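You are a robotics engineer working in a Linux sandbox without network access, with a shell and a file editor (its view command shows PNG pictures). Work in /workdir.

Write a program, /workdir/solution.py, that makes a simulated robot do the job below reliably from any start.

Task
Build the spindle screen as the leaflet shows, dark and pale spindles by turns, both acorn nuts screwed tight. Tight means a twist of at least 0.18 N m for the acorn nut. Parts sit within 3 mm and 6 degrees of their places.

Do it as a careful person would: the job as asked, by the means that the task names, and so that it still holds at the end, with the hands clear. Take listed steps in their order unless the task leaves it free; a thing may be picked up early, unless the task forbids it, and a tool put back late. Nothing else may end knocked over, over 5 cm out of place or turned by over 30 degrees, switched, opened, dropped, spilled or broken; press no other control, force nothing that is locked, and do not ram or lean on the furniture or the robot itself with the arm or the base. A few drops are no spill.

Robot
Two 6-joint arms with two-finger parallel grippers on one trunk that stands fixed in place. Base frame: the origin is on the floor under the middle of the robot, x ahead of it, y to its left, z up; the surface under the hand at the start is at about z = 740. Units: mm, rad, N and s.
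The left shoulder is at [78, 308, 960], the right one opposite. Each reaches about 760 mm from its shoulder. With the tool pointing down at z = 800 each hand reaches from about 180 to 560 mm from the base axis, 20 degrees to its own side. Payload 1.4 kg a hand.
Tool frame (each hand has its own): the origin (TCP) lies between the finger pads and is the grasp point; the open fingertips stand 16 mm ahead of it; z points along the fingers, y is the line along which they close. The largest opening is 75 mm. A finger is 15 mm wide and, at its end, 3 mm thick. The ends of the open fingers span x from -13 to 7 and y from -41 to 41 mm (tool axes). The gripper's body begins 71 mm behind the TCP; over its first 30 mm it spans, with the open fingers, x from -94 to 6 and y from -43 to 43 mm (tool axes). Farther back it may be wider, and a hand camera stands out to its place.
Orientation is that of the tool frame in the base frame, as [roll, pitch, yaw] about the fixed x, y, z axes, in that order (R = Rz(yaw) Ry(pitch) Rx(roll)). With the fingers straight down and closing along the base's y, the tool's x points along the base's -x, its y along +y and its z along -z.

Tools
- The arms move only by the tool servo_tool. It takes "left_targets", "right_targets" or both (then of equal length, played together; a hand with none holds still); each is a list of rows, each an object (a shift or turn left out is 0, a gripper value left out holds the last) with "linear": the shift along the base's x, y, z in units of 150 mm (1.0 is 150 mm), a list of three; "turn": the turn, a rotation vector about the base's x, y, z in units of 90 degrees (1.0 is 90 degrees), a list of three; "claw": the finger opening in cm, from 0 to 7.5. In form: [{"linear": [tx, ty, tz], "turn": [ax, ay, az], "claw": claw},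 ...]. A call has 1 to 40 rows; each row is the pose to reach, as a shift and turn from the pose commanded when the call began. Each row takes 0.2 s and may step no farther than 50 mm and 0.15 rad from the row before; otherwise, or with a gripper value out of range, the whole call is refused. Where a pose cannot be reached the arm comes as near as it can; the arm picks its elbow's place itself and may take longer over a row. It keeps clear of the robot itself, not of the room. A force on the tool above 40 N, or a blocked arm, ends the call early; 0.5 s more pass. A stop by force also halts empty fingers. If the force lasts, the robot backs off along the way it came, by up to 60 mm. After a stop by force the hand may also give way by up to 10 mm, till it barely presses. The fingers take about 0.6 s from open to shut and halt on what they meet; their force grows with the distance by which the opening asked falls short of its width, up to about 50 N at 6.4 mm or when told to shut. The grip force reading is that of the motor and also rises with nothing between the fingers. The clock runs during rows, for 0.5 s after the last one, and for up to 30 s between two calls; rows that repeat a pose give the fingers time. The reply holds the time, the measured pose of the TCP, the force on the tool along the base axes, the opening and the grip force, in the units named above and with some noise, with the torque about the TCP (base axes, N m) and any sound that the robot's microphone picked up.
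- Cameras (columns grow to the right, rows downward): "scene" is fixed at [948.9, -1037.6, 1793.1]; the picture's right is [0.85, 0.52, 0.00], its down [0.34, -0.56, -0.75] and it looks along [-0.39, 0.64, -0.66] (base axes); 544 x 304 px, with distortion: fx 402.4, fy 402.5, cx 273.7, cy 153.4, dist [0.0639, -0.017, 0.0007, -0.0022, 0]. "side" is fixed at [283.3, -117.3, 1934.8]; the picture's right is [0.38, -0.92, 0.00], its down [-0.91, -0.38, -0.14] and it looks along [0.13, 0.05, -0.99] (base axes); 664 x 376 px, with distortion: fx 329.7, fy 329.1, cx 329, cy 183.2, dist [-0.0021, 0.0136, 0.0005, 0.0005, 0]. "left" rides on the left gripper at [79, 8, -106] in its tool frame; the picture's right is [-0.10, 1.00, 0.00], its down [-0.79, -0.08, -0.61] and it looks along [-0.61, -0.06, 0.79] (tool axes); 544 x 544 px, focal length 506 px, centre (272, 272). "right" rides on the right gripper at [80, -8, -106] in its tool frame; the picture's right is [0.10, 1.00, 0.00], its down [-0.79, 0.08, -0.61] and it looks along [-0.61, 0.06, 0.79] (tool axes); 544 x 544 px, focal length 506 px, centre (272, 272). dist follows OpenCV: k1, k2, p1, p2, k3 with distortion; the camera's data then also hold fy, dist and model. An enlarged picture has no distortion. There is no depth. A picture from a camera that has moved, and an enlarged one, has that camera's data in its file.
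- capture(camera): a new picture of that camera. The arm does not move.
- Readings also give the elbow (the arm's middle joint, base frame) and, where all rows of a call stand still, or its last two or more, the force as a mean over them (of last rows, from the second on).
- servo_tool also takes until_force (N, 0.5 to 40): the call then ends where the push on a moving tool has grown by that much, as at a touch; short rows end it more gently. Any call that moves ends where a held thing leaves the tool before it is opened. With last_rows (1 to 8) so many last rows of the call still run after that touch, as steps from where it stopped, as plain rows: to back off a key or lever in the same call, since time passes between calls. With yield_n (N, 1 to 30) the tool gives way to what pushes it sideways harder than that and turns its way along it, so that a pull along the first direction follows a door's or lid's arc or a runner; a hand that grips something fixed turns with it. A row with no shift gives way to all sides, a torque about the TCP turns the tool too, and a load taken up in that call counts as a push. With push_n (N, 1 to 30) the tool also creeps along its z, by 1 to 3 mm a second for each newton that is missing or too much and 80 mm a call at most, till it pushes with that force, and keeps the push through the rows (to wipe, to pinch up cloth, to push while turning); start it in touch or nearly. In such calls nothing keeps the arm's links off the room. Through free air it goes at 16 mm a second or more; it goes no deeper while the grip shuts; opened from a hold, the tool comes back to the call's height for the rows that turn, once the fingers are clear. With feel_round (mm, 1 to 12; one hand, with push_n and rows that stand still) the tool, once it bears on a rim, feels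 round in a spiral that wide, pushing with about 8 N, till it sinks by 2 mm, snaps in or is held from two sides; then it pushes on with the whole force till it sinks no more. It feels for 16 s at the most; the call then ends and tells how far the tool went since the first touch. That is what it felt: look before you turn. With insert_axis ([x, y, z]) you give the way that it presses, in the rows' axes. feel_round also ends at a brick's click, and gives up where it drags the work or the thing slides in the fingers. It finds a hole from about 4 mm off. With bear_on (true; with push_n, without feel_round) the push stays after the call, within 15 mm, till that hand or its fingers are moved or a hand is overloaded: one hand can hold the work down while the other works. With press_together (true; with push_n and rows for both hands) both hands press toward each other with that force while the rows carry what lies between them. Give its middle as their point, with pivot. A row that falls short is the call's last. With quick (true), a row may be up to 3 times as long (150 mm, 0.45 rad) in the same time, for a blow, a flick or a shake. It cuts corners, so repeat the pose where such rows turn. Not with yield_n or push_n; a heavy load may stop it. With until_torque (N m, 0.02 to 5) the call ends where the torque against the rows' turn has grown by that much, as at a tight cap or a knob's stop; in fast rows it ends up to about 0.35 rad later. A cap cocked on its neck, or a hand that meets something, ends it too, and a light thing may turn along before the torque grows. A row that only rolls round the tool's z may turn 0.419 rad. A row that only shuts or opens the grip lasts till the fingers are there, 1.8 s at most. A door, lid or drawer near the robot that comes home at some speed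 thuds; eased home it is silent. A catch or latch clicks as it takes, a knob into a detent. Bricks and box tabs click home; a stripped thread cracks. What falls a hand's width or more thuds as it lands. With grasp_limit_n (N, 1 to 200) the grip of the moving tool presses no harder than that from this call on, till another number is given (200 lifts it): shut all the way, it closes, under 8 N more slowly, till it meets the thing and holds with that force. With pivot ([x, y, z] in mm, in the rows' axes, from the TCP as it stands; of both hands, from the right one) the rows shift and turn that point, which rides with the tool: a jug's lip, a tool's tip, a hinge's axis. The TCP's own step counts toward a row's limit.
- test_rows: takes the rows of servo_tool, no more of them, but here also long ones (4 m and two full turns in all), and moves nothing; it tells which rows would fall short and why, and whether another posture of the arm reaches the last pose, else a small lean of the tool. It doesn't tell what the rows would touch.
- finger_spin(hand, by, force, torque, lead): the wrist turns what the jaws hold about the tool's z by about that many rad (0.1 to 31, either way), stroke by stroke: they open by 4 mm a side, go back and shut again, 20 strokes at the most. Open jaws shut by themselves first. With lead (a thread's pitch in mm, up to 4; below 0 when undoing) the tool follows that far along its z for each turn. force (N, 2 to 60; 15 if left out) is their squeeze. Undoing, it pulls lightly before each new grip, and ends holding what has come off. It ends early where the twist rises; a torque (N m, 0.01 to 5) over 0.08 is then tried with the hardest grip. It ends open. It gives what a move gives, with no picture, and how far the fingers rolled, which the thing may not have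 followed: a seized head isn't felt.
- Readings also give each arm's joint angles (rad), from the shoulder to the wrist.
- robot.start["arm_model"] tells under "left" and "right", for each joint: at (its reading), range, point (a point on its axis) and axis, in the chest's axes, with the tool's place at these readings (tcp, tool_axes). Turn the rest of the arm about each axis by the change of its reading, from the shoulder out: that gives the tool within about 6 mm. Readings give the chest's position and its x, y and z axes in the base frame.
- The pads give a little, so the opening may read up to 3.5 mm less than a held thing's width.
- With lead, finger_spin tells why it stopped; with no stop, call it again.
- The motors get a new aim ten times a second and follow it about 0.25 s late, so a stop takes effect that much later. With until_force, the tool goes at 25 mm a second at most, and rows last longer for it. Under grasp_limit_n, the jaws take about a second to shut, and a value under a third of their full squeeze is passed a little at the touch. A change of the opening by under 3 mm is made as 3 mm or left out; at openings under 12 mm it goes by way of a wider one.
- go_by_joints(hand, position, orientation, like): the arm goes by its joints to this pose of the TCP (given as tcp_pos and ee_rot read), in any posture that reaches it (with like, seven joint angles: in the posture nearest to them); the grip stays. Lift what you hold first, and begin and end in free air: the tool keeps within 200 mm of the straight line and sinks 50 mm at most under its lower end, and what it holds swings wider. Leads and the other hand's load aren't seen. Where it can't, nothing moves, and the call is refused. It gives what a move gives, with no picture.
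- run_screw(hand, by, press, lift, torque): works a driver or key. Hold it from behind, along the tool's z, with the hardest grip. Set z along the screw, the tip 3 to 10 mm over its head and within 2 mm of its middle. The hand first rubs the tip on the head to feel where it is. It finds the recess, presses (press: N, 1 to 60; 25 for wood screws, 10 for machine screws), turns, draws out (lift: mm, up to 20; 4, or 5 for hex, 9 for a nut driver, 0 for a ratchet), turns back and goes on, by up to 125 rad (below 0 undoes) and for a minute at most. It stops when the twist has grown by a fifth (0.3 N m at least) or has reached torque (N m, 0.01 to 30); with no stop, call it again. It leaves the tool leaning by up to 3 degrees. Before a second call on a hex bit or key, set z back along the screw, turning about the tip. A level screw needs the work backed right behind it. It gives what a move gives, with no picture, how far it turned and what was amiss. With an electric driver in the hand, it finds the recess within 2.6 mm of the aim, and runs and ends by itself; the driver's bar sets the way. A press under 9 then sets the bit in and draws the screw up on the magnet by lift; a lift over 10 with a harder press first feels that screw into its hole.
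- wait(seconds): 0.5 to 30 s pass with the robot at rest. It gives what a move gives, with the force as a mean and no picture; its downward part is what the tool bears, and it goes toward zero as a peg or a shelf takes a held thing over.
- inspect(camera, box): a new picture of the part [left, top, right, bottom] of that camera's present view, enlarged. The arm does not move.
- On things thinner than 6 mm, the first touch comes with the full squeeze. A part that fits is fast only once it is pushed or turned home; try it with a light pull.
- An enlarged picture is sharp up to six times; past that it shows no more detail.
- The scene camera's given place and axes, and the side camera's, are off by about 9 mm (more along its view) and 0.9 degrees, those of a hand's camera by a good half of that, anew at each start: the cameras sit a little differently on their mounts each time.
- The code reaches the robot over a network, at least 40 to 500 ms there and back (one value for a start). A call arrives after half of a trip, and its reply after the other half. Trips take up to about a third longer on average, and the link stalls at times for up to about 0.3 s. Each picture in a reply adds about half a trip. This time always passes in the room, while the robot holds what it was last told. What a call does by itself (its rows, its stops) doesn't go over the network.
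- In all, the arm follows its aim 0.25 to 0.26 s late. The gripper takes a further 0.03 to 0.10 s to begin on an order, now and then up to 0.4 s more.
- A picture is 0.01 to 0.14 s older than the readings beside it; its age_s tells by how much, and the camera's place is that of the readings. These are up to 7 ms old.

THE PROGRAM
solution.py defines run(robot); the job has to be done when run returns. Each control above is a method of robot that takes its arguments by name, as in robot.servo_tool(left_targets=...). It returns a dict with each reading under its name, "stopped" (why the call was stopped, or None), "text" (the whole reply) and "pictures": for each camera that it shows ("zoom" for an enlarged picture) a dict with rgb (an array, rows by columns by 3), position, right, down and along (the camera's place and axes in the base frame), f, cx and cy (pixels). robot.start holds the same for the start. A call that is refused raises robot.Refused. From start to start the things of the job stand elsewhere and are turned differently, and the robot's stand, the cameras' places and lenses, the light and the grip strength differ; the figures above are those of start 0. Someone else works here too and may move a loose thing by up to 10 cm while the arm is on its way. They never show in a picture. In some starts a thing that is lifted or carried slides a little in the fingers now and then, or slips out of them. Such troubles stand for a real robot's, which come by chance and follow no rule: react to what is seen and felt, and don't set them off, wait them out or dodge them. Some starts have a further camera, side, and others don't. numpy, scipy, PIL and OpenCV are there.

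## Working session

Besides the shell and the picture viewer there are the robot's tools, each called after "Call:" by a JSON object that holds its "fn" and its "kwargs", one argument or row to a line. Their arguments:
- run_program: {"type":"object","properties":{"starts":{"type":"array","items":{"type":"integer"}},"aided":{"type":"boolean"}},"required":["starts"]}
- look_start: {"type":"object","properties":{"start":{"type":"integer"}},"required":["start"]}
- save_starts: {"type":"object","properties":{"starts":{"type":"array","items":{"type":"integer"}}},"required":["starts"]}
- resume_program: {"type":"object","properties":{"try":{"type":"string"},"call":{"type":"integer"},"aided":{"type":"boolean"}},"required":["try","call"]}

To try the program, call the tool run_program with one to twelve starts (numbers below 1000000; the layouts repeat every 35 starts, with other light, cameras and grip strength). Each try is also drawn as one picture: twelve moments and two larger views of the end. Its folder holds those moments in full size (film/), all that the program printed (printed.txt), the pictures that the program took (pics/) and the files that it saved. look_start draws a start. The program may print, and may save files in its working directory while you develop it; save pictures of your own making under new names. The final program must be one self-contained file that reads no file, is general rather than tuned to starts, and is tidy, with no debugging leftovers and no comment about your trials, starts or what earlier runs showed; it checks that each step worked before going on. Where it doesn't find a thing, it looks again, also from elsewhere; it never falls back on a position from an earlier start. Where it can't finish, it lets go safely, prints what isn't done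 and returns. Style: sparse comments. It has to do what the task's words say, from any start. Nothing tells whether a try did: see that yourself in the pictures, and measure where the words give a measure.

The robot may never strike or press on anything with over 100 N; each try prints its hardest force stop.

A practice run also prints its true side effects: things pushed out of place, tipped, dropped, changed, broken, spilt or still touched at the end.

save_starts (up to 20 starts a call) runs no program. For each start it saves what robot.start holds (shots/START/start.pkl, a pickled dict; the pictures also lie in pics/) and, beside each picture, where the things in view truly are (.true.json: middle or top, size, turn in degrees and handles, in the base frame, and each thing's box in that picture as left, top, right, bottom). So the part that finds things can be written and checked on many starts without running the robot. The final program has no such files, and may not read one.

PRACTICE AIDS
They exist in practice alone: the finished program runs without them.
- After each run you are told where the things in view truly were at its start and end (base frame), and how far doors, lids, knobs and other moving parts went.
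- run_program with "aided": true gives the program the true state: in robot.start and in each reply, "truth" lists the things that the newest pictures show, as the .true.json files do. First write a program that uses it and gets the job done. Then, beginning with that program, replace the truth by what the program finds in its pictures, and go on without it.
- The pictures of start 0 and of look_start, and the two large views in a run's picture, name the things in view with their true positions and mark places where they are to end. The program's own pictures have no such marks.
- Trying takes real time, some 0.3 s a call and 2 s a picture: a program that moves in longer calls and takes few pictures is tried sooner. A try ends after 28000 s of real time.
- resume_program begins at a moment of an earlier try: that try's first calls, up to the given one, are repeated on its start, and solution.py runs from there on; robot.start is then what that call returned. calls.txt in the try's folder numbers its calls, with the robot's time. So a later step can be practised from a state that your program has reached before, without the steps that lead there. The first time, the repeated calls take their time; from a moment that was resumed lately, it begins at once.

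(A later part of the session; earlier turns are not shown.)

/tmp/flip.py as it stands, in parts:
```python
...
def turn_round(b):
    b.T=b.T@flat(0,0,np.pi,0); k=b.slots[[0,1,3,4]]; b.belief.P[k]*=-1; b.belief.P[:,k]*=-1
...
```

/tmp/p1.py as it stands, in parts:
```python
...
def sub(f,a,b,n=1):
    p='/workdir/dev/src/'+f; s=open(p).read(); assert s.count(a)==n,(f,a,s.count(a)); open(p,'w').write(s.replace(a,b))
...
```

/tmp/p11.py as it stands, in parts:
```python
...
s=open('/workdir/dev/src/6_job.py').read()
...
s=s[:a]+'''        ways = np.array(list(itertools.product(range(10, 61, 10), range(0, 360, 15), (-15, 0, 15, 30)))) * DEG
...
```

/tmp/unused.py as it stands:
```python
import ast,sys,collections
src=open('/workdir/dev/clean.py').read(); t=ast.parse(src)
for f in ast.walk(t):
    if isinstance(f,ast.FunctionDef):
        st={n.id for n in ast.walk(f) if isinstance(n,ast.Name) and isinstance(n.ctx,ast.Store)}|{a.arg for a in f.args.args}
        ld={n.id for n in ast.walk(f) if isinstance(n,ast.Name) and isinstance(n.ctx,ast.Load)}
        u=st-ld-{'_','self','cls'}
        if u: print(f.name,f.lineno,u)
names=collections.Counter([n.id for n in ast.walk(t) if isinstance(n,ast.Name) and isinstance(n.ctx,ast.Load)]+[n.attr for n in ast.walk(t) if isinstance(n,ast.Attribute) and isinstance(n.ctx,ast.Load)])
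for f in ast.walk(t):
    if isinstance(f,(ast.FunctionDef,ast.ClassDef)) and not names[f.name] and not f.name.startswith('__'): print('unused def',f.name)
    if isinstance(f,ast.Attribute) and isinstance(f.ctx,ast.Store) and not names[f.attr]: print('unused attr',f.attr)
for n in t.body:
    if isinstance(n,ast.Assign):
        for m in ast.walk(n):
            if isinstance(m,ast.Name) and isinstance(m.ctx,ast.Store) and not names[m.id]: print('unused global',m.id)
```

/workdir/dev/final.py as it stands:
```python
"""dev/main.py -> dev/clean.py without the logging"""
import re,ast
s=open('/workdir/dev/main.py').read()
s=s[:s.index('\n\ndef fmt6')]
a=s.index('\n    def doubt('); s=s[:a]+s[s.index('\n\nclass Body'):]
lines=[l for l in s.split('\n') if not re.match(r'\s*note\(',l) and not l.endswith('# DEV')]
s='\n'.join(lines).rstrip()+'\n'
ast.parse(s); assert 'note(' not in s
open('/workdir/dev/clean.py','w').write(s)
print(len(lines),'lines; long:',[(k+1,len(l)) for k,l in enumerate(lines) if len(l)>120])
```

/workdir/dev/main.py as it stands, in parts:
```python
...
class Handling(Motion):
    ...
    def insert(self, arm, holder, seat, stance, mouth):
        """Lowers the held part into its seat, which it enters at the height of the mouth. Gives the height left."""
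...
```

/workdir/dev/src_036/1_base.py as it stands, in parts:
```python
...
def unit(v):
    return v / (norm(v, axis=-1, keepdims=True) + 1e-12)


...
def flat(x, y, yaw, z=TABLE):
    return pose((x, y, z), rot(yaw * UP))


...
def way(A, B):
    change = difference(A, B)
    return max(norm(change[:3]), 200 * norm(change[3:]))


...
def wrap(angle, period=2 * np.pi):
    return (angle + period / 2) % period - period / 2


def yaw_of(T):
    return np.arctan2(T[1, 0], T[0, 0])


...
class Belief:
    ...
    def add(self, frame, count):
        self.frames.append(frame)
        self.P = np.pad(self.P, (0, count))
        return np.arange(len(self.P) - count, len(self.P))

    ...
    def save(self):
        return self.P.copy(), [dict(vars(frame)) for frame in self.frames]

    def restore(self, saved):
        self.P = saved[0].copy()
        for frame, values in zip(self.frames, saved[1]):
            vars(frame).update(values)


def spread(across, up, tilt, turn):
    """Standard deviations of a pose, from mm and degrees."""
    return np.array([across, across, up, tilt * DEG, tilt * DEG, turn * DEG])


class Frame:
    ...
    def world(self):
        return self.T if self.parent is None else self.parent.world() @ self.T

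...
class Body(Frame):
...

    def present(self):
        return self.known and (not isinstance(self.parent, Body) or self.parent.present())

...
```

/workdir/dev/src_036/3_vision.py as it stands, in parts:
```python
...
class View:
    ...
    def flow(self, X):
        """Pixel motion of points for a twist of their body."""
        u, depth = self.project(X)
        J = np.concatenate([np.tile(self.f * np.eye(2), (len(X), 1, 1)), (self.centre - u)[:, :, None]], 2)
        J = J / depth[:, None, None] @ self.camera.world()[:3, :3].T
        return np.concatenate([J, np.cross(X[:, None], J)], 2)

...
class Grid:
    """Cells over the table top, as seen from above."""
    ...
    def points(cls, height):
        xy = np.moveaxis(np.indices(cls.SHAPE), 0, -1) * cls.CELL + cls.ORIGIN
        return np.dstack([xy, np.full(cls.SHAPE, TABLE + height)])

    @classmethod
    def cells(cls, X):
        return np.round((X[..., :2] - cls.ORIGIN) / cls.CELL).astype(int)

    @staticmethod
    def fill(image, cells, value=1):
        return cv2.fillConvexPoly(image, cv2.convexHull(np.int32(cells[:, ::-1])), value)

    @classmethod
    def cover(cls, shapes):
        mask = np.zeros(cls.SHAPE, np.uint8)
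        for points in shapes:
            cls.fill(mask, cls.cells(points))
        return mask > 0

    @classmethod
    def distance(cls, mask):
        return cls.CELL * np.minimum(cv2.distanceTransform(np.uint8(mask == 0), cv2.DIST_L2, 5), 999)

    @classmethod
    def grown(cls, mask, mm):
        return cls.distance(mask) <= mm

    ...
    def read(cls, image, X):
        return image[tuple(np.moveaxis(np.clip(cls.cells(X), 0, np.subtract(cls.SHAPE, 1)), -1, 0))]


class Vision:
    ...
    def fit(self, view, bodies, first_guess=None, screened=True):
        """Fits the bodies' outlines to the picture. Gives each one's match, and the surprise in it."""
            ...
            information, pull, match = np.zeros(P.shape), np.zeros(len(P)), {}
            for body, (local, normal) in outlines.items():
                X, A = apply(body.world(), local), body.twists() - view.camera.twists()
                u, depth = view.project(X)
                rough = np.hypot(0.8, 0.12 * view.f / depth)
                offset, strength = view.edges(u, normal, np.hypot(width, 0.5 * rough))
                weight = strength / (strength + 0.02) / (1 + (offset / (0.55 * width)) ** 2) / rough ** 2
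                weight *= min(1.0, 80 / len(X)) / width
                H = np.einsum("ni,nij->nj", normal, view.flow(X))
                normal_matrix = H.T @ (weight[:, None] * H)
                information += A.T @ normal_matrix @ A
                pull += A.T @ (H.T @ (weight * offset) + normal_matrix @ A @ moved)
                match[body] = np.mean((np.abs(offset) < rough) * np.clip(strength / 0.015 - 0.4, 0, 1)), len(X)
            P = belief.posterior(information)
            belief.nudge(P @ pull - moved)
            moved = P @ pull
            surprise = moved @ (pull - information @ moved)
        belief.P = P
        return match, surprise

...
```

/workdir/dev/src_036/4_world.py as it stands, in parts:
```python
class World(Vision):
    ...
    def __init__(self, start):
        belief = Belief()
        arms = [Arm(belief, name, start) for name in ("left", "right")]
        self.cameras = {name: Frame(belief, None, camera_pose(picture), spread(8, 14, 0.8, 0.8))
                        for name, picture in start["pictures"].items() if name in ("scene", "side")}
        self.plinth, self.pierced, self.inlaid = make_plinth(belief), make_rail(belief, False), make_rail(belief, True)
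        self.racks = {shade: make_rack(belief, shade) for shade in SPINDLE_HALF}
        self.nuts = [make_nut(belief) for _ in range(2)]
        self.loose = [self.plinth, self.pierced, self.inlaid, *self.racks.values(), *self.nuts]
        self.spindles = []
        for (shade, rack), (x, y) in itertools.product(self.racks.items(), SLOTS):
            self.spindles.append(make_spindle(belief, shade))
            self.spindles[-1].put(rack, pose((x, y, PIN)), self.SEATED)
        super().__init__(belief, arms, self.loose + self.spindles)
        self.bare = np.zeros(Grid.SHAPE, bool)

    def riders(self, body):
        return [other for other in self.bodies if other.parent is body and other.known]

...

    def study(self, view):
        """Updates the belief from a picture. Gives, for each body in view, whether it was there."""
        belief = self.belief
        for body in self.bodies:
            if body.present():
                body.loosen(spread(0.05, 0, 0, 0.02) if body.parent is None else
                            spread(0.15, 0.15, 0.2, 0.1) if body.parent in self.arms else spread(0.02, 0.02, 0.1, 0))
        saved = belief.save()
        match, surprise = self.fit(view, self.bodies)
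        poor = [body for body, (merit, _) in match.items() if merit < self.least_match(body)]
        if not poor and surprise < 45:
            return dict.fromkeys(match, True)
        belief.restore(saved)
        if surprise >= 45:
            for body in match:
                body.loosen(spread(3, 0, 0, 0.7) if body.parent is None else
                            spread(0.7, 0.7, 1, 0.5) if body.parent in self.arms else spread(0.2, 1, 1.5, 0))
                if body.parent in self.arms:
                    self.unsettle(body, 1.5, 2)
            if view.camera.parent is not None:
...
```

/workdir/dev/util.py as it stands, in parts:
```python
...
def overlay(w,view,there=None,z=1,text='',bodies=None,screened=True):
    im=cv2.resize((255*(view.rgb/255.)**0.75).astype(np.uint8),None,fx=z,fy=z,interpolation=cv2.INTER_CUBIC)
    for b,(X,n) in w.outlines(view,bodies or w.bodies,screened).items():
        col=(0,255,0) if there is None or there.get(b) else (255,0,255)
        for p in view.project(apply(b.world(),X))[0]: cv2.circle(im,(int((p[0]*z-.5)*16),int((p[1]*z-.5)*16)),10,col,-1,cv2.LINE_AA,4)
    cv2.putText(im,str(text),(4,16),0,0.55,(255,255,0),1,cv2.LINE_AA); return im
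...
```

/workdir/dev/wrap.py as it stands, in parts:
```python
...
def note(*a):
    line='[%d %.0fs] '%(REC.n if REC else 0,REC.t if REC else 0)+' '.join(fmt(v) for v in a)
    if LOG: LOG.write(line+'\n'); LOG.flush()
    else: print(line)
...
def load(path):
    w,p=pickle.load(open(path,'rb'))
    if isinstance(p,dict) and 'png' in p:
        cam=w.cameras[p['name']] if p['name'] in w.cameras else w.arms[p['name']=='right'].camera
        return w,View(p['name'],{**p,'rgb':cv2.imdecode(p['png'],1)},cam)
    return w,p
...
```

```bash
cd /workdir; cat /tmp/along.log; ls -la /tmp/along.pkl; diff -rq dev/src dev/src_036; cmp solution.py dev/clean_030.py && echo "solution = clean_030"; cat > /tmp/al2.py <<'EOF'
import pickle,numpy as np
R=pickle.load(open('/tmp/along.pkl','rb'))
# f, view, name, loose, n, good, nk, goodk, depth
for cam in ('hand','fixed'):
  for name in sorted({r[2] for r in R}):
    for loose in (True,False):
        rows=[r for r in R if r[2]==name and r[3]==loose and (r[1] in('left','right'))==(cam=='hand') and r[5]>=0.42 and r[6]>=12]
        if not rows: continue
        g=np.array([r[7] for r in rows])
        print(cam,name,'loose' if loose else 'held/on',len(rows),'pct',np.percentile(g,[0,1,5,25,50]).round(2),'<0.3:',(g<0.3).sum(),'<0.2:',(g<0.2).sum())
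for r in R:
    if r[5]>=0.42 and r[6]>=12 and r[7]<0.3: print(r[0][-20:],r[1],r[2],r[3],r[4],round(r[5],2),r[6],round(r[7],2),round(r[8]))
EOF
python /tmp/al2.py | head -90
```

```text
5067
-rw-r--r-- 1 agent agent 564298 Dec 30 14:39 /tmp/along.pkl
Files dev/src/5_motion.py and dev/src_036/5_motion.py differ
solution = clean_030
hand dark rack loose 501 pct [0.52 0.57 0.86 1.   1.  ] <0.3: 0 <0.2: 0
hand inlaid rail loose 188 pct [0.66 0.73 0.88 1.   1.  ] <0.3: 0 <0.2: 0
hand inlaid rail held/on 395 pct [0.1  0.33 0.49 0.67 0.81] <0.3: 3 <0.2: 1
hand pale rack loose 540 pct [0.26 0.64 0.89 1.   1.  ] <0.3: 1 <0.2: 0
hand pierced rail loose 146 pct [0.85 0.85 0.94 1.   1.  ] <0.3: 0 <0.2: 0
hand pierced rail held/on 672 pct [0.18 0.74 0.79 0.9  0.97] <0.3: 1 <0.2: 1
hand plinth loose 1065 pct [0.17 0.55 0.68 0.84 0.92] <0.3: 1 <0.2: 1
fixed dark rack loose 10 pct [0.61 0.61 0.63 0.74 1.  ] <0.3: 0 <0.2: 0
fixed inlaid rail loose 12 pct [0.67 0.67 0.68 0.82 0.92] <0.3: 0 <0.2: 0
fixed inlaid rail held/on 2 pct [0.95 0.95 0.96 0.97 0.98] <0.3: 0 <0.2: 0
fixed pale rack loose 15 pct [0.58 0.6  0.65 0.84 1.  ] <0.3: 0 <0.2: 0
fixed pierced rail loose 13 pct [0.84 0.84 0.84 0.9  0.97] <0.3: 0 <0.2: 0
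fixed pierced rail held/on 1 pct [1. 1. 1. 1. 1.] <0.3: 0 <0.2: 0
fixed plinth loose 17 pct [0.83 0.83 0.83 0.85 0.89] <0.3: 0 <0.2: 0
start1271/ov/167.pkl left inlaid rail False 93 0.83 13 0.29 157
start1275/ov/176.pkl left inlaid rail False 114 0.81 18 0.28 181
start1277/ov/135.pkl left pale rack True 35 0.54 19 0.26 631
start1280/ov/019.pkl left plinth True 77 0.48 46 0.17 163
start1281/ov/069.pkl right pierced rail False 233 0.58 69 0.18 169
start1287/ov/136.pkl right inlaid rail False 146 0.69 25 0.1 187
```

```bash
cd /workdir; cat > /tmp/p22.py <<'EOF'
exec(open('/tmp/p1.py').read().split("sub('1_base.py'")[0])
sub('1_base.py','''    def present(self):
''','''    def turn_round(self):
        self.T, mirrored = self.T @ flat(0, 0, np.pi, 0), self.slots[[0, 1, 3, 4]]
        self.belief.P[mirrored] *= -1
        self.belief.P[:, mirrored] *= -1

    def present(self):
''')
sub('3_vision.py','''                H = np.einsum("ni,nij->nj", normal, view.flow(X))
''','''                flow = view.flow(X)
                H = np.einsum("ni,nij->nj", normal, flow)
''')
sub('3_vision.py','''                match[body] = np.mean((np.abs(offset) < rough) * np.clip(strength / 0.015 - 0.4, 0, 1)), len(X)
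''','''                hits = (np.abs(offset) < rough) * np.clip(strength / 0.015 - 0.4, 0, 1)
                match[body] = self.likeness(body, hits, normal, flow), len(X)
''')
sub('3_vision.py','''    @staticmethod
    def blur(view, body, local, P):
''','''    @staticmethod
    def likeness(body, hits, normal, flow):
        """The share of an outline that was found. A long part's sides fit even where it is off along its length."""
        crosswise = np.abs((unit(flow[:, :, :3] @ body.world()[:3, 0]) * normal).sum(1)) > 0.5
        if body.parent is None and isinstance(body.solids[0], Box) and crosswise.sum() >= 12:
            return min(hits.mean(), hits[crosswise].mean() + 0.2)
        return hits.mean()

    @staticmethod
    def blur(view, body, local, P):
''')
sub('4_world.py','''        self.bare = np.zeros(Grid.SHAPE, bool)
''','''        self.bare, self.oriented = np.zeros(Grid.SHAPE, bool), set()
''')
sub('4_world.py','''    def study(self, view):
''','''    def orient(self, view, rack):
        """From afar, a rack may be taken the wrong way round. Tries both ways on a closer picture."""
        worths = []
        for _ in range(2):
            saved = self.belief.save()
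            match = self.fit(view, self.bodies)[0]
            seen = [match[spindle][0] for spindle in self.riders(rack) if spindle in match]
            worths.append(match[rack][0] + np.mean(seen) if rack in match and len(seen) > 1 else np.nan)
            self.belief.restore(saved)
            rack.turn_round()
        if worths[1] > worths[0] + 0.2:
            rack.turn_round()
        if np.ptp(worths) > 0.2 and max(worths) > 1.6 and len(seen) > 4:
            self.oriented.add(rack)
        note("orient", rack, worths[0], worths[1], len(seen))

    def study(self, view):
''')
sub('4_world.py','''spread(0.02, 0.02, 0.1, 0))
        saved = belief.save()
''','''spread(0.02, 0.02, 0.1, 0))
        for rack in self.racks.values():
            if rack.known and rack not in self.oriented and view.name not in self.cameras:
                self.orient(view, rack)
        saved = belief.save()
''')
EOF
python /tmp/p22.py && sh dev/build.sh && grep -n "likeness" dev/src/*.py; (timeout 400 python dev/replay.py 036_start1305 120 > /tmp/rp1305.log 2>&1 &) ; cat > /tmp/flip2.py <<'EOF'
import sys; sys.path.insert(0,'/workdir/dev')
from wrap import *
M.note=lambda *a:None
for d in sorted(glob.glob('/workdir/runs/035_start*')):
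    seen=set()
    for f in sorted(glob.glob(d+'/ov/*.pkl'))[:12]:
        w,view=load(f)
        if view.name in('left','right') and view.name not in seen:
            seen.add(view.name); out=[]
            for flip in (0,1):
                w,view=load(f); w.oriented=set(); rack=w.racks['dark' if view.name=='left' else 'pale']; y0=yaw_of(rack.T)
                if flip: rack.turn_round()
                th=w.study(view)
                out.append((view.camera.world(),'dyaw %.0f oriented %s bad %d'%(np.degrees(wrap(yaw_of(rack.T)-y0)),rack in w.oriented,sum(not v for v in th.values()))))
            print(f[-15:],view.name,out[0][1],'|',out[1][1],'| camera apart %.2f'%way(out[0][0],out[1][0]),flush=True)
EOF
time python /tmp/flip2.py; cut -c1-220 /tmp/rp1305.log
```

```text
dev/src/3_vision.py:224:                match[body] = self.likeness(body, hits, normal, flow), len(X)
dev/src/3_vision.py:233:    def likeness(body, hits, normal, flow):
dev/src/3_vision.py:286:        likeness = {"red": red - 0.5 * yellow - 0.5 * bright, "yellow": yellow + 0.3 * red - 0.3 * bright,
dev/src/3_vision.py:289:        layers = [likeness[name] - table - 0.5 * seen * ~free for name, _ in patches]
dev/src/3_vision.py:291:        hits = np.argwhere((likeness[patches[0][0]] > 0.5) & Grid.grown(allowed, np.abs(body.points).max()))
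dev/src/4_world.py:149:        # With nothing else to mistake it for, a poorer likeness will do.
1239/ov/003.pkl left dyaw -0 oriented True bad 0 | dyaw -0 oriented True bad 0 | camera apart 0.01
1239/ov/008.pkl right dyaw -0 oriented True bad 0 | dyaw -0 oriented True bad 0 | camera apart 0.02
1271/ov/003.pkl left dyaw 0 oriented True bad 0 | dyaw 0 oriented True bad 0 | camera apart 0.01
1271/ov/008.pkl right dyaw 0 oriented True bad 0 | dyaw 0 oriented True bad 0 | camera apart 0.01
1273/ov/003.pkl left dyaw -0 oriented True bad 0 | dyaw -0 oriented True bad 0 | camera apart 0.00
1273/ov/008.pkl right dyaw -0 oriented True bad 0 | dyaw -0 oriented True bad 0 | camera apart 0.01
1275/ov/003.pkl left dyaw 0 oriented True bad 0 | dyaw 0 oriented True bad 0 | camera apart 0.01
1275/ov/008.pkl right dyaw -0 oriented True bad 0 | dyaw -0 oriented True bad 0 | camera apart 0.01
1276/ov/003.pkl left dyaw 0 oriented True bad 0 | dyaw 0 oriented True bad 0 | camera apart 0.02
1276/ov/008.pkl right dyaw 0 oriented True bad 0 | dyaw 0 oriented True bad 0 | camera apart 0.01
1277/ov/003.pkl left dyaw -0 oriented True bad 0 | dyaw -0 oriented True bad 0 | camera apart 0.01
1277/ov/007.pkl right dyaw 0 oriented True bad 0 | dyaw 0 oriented True bad 0 | camera apart 0.01
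1280/ov/003.pkl left dyaw 0 oriented True bad 0 | dyaw 0 oriented True bad 0 | camera apart 0.08
1280/ov/008.pkl right dyaw -0 oriented True bad 0 | dyaw -0 oriented True bad 0 | camera apart 0.02
1281/ov/003.pkl left dyaw 0 oriented True bad 0 | dyaw 0 oriented True bad 0 | camera apart 0.01
1281/ov/008.pkl right dyaw 0 oriented True bad 0 | dyaw 0 oriented True bad 0 | camera apart 0.01
1282/ov/003.pkl left dyaw -0 oriented True bad 0 | dyaw -0 oriented True bad 0 | camera apart 0.01
1282/ov/008.pkl right dyaw -0 oriented True bad 0 | dyaw -0 oriented True bad 0 | camera apart 0.01
1283/ov/003.pkl left dyaw -0 oriented True bad 0 | dyaw -0 oriented True bad 0 | camera apart 0.02
1283/ov/008.pkl right dyaw -0 oriented True bad 0 | dyaw -0 oriented True bad 0 | camera apart 1.76
1285/ov/003.pkl left dyaw -0 oriented True bad 0 | dyaw -0 oriented True bad 0 | camera apart 0.00
1285/ov/008.pkl right dyaw -0 oriented True bad 0 | dyaw -0 oriented True bad 0 | camera apart 0.02
1287/ov/003.pkl left dyaw 0 oriented True bad 0 | dyaw 0 oriented True bad 0 | camera apart 0.01
1287/ov/008.pkl right dyaw -0 oriented True bad 0 | dyaw -0 oriented True bad 0 | camera apart 0.02
== finding the parts
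2 side gap 0 jump 2.1 0.3 bad [] plinth [544.4 -86. ] 96.1 l base [0. 0. 0.] j [0. 0. 0. 0. 0. 0.] r base [0. 0. 0.] j [0. 0. 0. 0. 0. 0.]
3 scene gap 0 jump 4.2 0.8 bad ['pale spindle'] plinth [548.8 -93.5] 95.6 l base [0. 0. 0.] j [0. 0. 0. 0. 0. 0.] r base [0. 0. 0.] j [0. 0. 0. 0. 0. 0.]
      orient dark rack 2.0 1.1 7
      orient pale rack nan nan 0
7 left gap 2 jump 6.9 1.5 bad [] plinth [547.4 -94.6] 95.6 l base [7. 0. 3.] j [ 0.  -0.  -0.1  1.7  0.2  0.1] r base [0. 0. 0.] j [0. 0. 0. 0. 0. 0.]
      orient pale rack nan nan 0
10 left gap 4 jump 1.5 0.2 bad ['pale spindle'] plinth [547.3 -94.6] 95.6 l base [8. 0. 1.] j [ 0.  -0.1 -0.   1.9  0.2  0.2] r base [0. 0. 0.] j [0. 0. 0. 0. 0. 0.]
      orient pale rack nan nan 0
12 left gap 4 jump 1.0 0.2 bad [] plinth [547.3 -94.4] 95.6 l base [9. 1. 1.] j [-0.  -0.1  0.2  1.9  0.2  0. ] r base [0. 0. 0.] j [0. 0. 0. 0. 0. 0.]
      orient pale rack 1.0 1.8 2
15 left gap 6 jump 1.4 0.3 bad [] plinth [547.3 -94.9] 95.5 l base [9. 1. 1.] j [ 0.  -0.   0.1  1.9  0.4  0.2] r base [0. 0. 0.] j [0. 0. 0. 0. 0. 0.]
      orient pale rack nan nan 0
19 left gap 5 jump 0.3 0.3 bad [] plinth [546.6 -95.1] 95.5 l base [8. 0. 1.] j [ 0.1 -0.   0.1  2.   0.4  0.3] r base [0. 0. 0.] j [0. 0. 0. 0. 0. 0.]
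      orient pale rack 1.9 1.0 7
23 right gap 3 jump 7.9 1.7 bad [] plinth [546.2 -95. ] 95.5 l base [8. 0. 1.] j [ 0.1 -0.   0.1  2.   0.4  0.3] r base [5. 0. 2.] j [-0.  -0.1 -0.1  1.4 -0.1  1.2]
26 right gap 18 jump 1.3 0.4 bad [] plinth [546. -95.] 95.5 l base [8. 0. 1.] j [ 0.  -0.   0.1  2.   0.4  0.3] r base [ 5. -0. -0.] j [-0.  -0.   0.1  1.6  0.1  1.3]
29 right gap 16 jump 1.3 0.2 bad [] plinth [546.2 -94.9] 95.4 l base [8. 1. 1.] j [ 0.  -0.   0.1  2.   0.4  0.3] r base [ 5. -1.  3.] j [0.1 0.1 0.4 1.1 0.1 1.4]
31 right gap 4 jump 0.4 0.2 bad [] plinth [546.2 -94.8] 95.5 l base [8. 1. 1.] j [ 0.  -0.   0.1  1.9  0.4  0.3] r base [ 5. -1.  3.] j [0.  0.1 0.4 1.2 0.1 1.3]
36 right gap 17 jump 2.8 0.2 bad [] plinth [547.5 -95.4] 95.5 l base [9. 0. 1.] j [ 0.  -0.   0.1  1.9  0.4  0.3] r base [ 6. -2.  2.] j [0.1 0.4 0.1 1.3 0.1 1.4]
== bringing the plinth within reach
      MOVE [547. -95.] 95.5 [360. -90.] 90.0 2
      plan inlaid rail 11.1 ('right', [0.0, -0.0, -1.0, -0.0, 0.0, 21.0])
43 right gap 8 jump 1.1 0.1 bad [] plinth [547.4 -95.5] 95.5 l base [9. 0. 1.] j [ 0.  -0.   0.2  1.9  0.4  0.3] r base [ 6. -2.  3.] j [0.1 0.4 0.  1.2 0.1 1.4]
      seen True 0.5 [-0. -0. -0.  0. -0.  0.]
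45 right gap 3 jump 1.0 0.2 bad [] plinth [547.4 -95.6] 95.5 l base [9. 0. 1.] j [ 0.  -0.   0.2  1.9  0.4  0.3] r base [ 6. -2.  3.] j [ 0.1  0.4 -0.1  1.4  0.1  1.4]
      seen True 0.7 [-0. -0. -0.  0. -0.  0.]
51 right gap 2 jump 0.4 0.2 bad [] plinth [547.3 -95.6] 95.5 l base [9. 0. 1.] j [ 0.  -0.   0.2  1.9  0.4  0.3] r base [ 6. -2.  2.] j [ 0.1  0.4 -0.1  1.5  0.1  1.4]
      STOW inlaid rail [248. -40.] 90.0 36.0
57 right gap 34 jump 0.0 0.0 bad [] plinth [547.3 -95.6] 95.5 l base [9. 0. 1.] j [ 0.  -0.   0.2  1.9  0.4  0.3] r base [ 6. -2.  2.] j [ 0.1  0.4 -0.1  1.5  0.1  1.4]
68 right gap 31 jump 7.9 0.7 bad [] plinth [539.1 -94.6] 95.6 l base [-0.  0.  1.] j [ 0.1 -0.   0.1  1.9  0.4  0.3] r base [-2. -2.  3.] j [ 0.1  0.4 -0.1  1.5  0.1  1.4]
      plan pierced rail 9.7 ('left', [-0.64, 0.0, -0.77, -0.0, 0.0, 21.0])
78 left gap 7 jump 1.2 0.1 bad [] plinth [538.9 -95.8] 95.6 l base [ 0. -1.  1.] j [ 0.1 -0.1  0.2  1.9  0.4  0.3] r base [-2. -3.  3.] j [ 0.1  0.4 -0.1  1.5  0.1  1.4]
      seen True 0.5 [-1. -1.  0. -0.  0. -0.]
80 left gap 8 jump 0.6 0.1 bad [] plinth [538.8 -95.8] 95.6 l base [ 0. -1.  1.] j [ 0.1 -0.1  0.1  1.8  0.4  0.3] r base [-2. -3.  2.] j [ 0.1  0.4 -0.1  1.5  0.1  1.4]
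      seen True 0.4 [-1. -1.  0. -0.  0. -0.]
83 left gap 16 jump 0.8 0.1 bad ['pierced rail', 'inlaid rail'] plinth [538.8 -95.9] 95.6 l base [ 0. -1.  2.] j [ 0.1 -0.1  0.2  1.8  0.4  0.3] r base [-2. -4.  2.] j [ 0.1  0.4 -0.1  1.5  0.1  1.4]
      STOW pierced rail [272. 380.] 84.0 36.6
92 left gap 23 jump 0.0 0.0 bad ['pierced rail'] plinth [538.8 -95.9] 95.6 l base [ 0. -1.  2.] j [ 0.1 -0.1  0.2  1.8  0.4  0.3] r base [-2. -4.  2.] j [ 0.1  0.4 -0.1  1.5  0.1  1.4]
101 left gap 18 jump 5.9 0.3 bad [] plinth [542.5 -97.8] 95.4 l base [ 5. -1. -1.] j [-0.  -0.2  0.   2.2  0.4  0.3] r base [ 1. -4.  2.] j [-0.   0.4 -0.1  1.5  0.1  1.4]
105 left gap 23 jump 0.4 0.1 bad [] plinth [542.5 -97.8] 95.3 l base [ 5. -1. -1.] j [-0.  -0.1 -0.   2.3  0.4  0.4] r base [ 1. -4.  2.] j [-0.   0.4 -0.1  1.5  0.1  1.4]
      seen True 0.8 [ 0. -0.  0.  0.  0.  0.]
108 left gap 23 jump 0.9 0.2 bad [] plinth [542.6 -98.1] 95.3 l base [ 5. -1. -1.] j [-0.  -0.1 -0.1  2.3  0.3  0.4] r base [ 1. -4.  2.] j [-0.   0.4 -0.1  1.5  0.1  1.4]
      seen True 0.7 [ 0. -0.  0.  0.  0.  0.]
end
real	1m34.875s
user	1m28.915s
sys	0m4.729s
```

View /workdir/runs/035_start1280/ov/019.jpg

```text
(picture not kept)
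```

```bash
cd /workdir; sed -i 's/self\.likeness(body/self.share_found(body/; s/def likeness(body/def share_found(body/; s/"""The share of an outline that was found. A long part.s sides fit even where it is off along its length."""/"""A long part'"'"'s sides fit even where it is off along its length, so its crosswise edges must fit, too."""/' dev/src/3_vision.py; sed -n 230,240p dev/src/3_vision.py; sh dev/build.sh
cat > /tmp/t19.py <<'EOF'
import sys; sys.path.insert(0,'/workdir/dev')
from wrap import *
M.note=lambda *a:None
for f in ('035_start1280/ov/019.pkl','035_start1277/ov/135.pkl'):
    w,view=load('/workdir/runs/'+f); w.oriented=set(w.racks.values()); P0={b:b.world() for b in w.loose}
    th=w.study(view); print(f,[(b.name,th[b],way(P0[b],b.world()).round(1)) for b in th if b in P0])
    cv2.imwrite('/tmp/t%s.png'%f[-7:-4],overlay(w,view,th)[...,::-1])
EOF
(timeout 500 python dev/mock.py 11 3 > /tmp/mock_a.log 2>&1 &); python /tmp/t19.py; timeout 450 python dev/mock.py 6 ; sleep 20; cat /tmp/mock_a.log
```

```text
        return match, surprise

    @staticmethod
    def share_found(body, hits, normal, flow):
        """A long part's sides fit even where it is off along its length, so its crosswise edges must fit, too."""
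        crosswise = np.abs((unit(flow[:, :, :3] @ body.world()[:3, 0]) * normal).sum(1)) > 0.5
        if body.parent is None and isinstance(body.solids[0], Box) and crosswise.sum() >= 12:
            return min(hits.mean(), hits[crosswise].mean() + 0.2)
        return hits.mean()

    @staticmethod
035_start1280/ov/019.pkl [('plinth', True, np.float64(2.8))]
035_start1277/ov/135.pkl [('plinth', np.True_, np.float64(0.9)), ('pierced rail', np.True_, np.float64(0.9)), ('inlaid rail', np.True_, np.float64(0.8)), ('pale rack', np.True_, np.float64(0.1)), ('nut', True, np.float64(22.4))]
start 6 ok calls 546 pics 156 t 1312 cpu 25

start 11 ok calls 589 pics 169 t 1405 cpu 27
     bringing the plint: MOVE [509. -23.] -92.0 [430. -15.] -90.0 2
     bringing the plint: STOW nut [320.  80.] 0.0 39.0
     the inlaid rail: plan inlaid rail -99 None
     the inlaid rail: SHOVE right [50.  0.  0.] -6.8
```

```bash
cd /workdir; cat /tmp/mock_a.log | tail -8; python dev/final.py && python /tmp/unused.py; cp dev/clean.py dev/clean_038.py; rm -rf dev/src_038; cp -r dev/src dev/src_038; cp dev/clean.py solution.py; python -c "import ast;ast.parse(open('solution.py').read())"; diff dev/clean_036.py solution.py
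```

```text
start 11 ok calls 589 pics 169 t 1405 cpu 27
     bringing the plint: MOVE [509. -23.] -92.0 [430. -15.] -90.0 2
     bringing the plint: STOW nut [320.  80.] 0.0 39.0
     the inlaid rail: plan inlaid rail -99 None
     the inlaid rail: SHOVE right [50.  0.  0.] -6.8
start 3 ok calls 582 pics 166 t 1412 cpu 24
     bringing the plint: MOVE [488.  99.] -95.0 [410.  60.] -90.0 2
     bringing the plint: STOW pierced rail [ 312. -120.] -90.0 24.0
2343 lines; long: []
outline 135 {'step'}
unused def run
365a366,370
>     def turn_round(self):
>         self.T, mirrored = self.T @ flat(0, 0, np.pi, 0), self.slots[[0, 1, 3, 4]]
>         self.belief.P[mirrored] *= -1
>         self.belief.P[:, mirrored] *= -1
> 
835c840,841
<                 H = np.einsum("ni,nij->nj", normal, view.flow(X))
---
>                 flow = view.flow(X)
>                 H = np.einsum("ni,nij->nj", normal, flow)
839c845,846
<                 match[body] = np.mean((np.abs(offset) < rough) * np.clip(strength / 0.015 - 0.4, 0, 1)), len(X)
---
>                 hits = (np.abs(offset) < rough) * np.clip(strength / 0.015 - 0.4, 0, 1)
>                 match[body] = self.share_found(body, hits, normal, flow), len(X)
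847a855,862
>     def share_found(body, hits, normal, flow):
>         """A long part's sides fit even where it is off along its length, so its crosswise edges must fit, too."""
>         crosswise = np.abs((unit(flow[:, :, :3] @ body.world()[:3, 0]) * normal).sum(1)) > 0.5
>         if body.parent is None and isinstance(body.solids[0], Box) and crosswise.sum() >= 12:
>             return min(hits.mean(), hits[crosswise].mean() + 0.2)
>         return hits.mean()
> 
>     @staticmethod
955c970
<         self.bare = np.zeros(Grid.SHAPE, bool)
---
>         self.bare, self.oriented = np.zeros(Grid.SHAPE, bool), set()
985a1001,1015
>     def orient(self, view, rack):
>         """From afar, a rack may be taken the wrong way round. Tries both ways on a closer picture."""
>         worths = []
>         for _ in range(2):
>             saved = self.belief.save()
>             match = self.fit(view, self.bodies)[0]
>             seen = [match[spindle][0] for spindle in self.riders(rack) if spindle in match]
>             worths.append(match[rack][0] + np.mean(seen) if rack in match and len(seen) > 1 else np.nan)
>             self.belief.restore(saved)
>             rack.turn_round()
>         if worths[1] > worths[0] + 0.2:
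>             rack.turn_round()
>         if np.ptp(worths) > 0.2 and max(worths) > 1.6 and len(seen) > 4:
>             self.oriented.add(rack)
> 
992a1023,1025
>         for rack in self.racks.values():
>             if rack.known and rack not in self.oriented and view.name not in self.cameras:
>                 self.orient(view, rack)
1303,1306c1336
<         exits, entries = doors(start), doors(goal)
<         pairs = sorted(itertools.product(exits, entries), key=lambda pair: len(pair[0]) + len(pair[1]))
<         for k in range(len(pairs) + 150):
<             out, back = pairs[k] if k < len(pairs) else pairs[self.random.integers(len(pairs))]
---
>         def legs(out, back, detour=False):
1308c1338
<             if k >= len(pairs):
---
>             if detour:
1312c1342,1352
<             middle = [T for a, b in zip(postures, postures[1:]) for T in arm.sweep(a, b)]
---
>             return out, [T for a, b in zip(postures, postures[1:]) for T in arm.sweep(a, b)], back
> 
>         def size(paths):
>             return sum(map(len, paths))
> 
>         def shortest_first():
>             pairs = sorted(itertools.product(doors(start), doors(goal)), key=size)
>             yield from itertools.starmap(legs, pairs)
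>             yield from sorted((legs(*pairs[k], True) for k in self.random.integers(len(pairs), size=150)), key=size)
> 
>         for out, middle, back in shortest_first():
```

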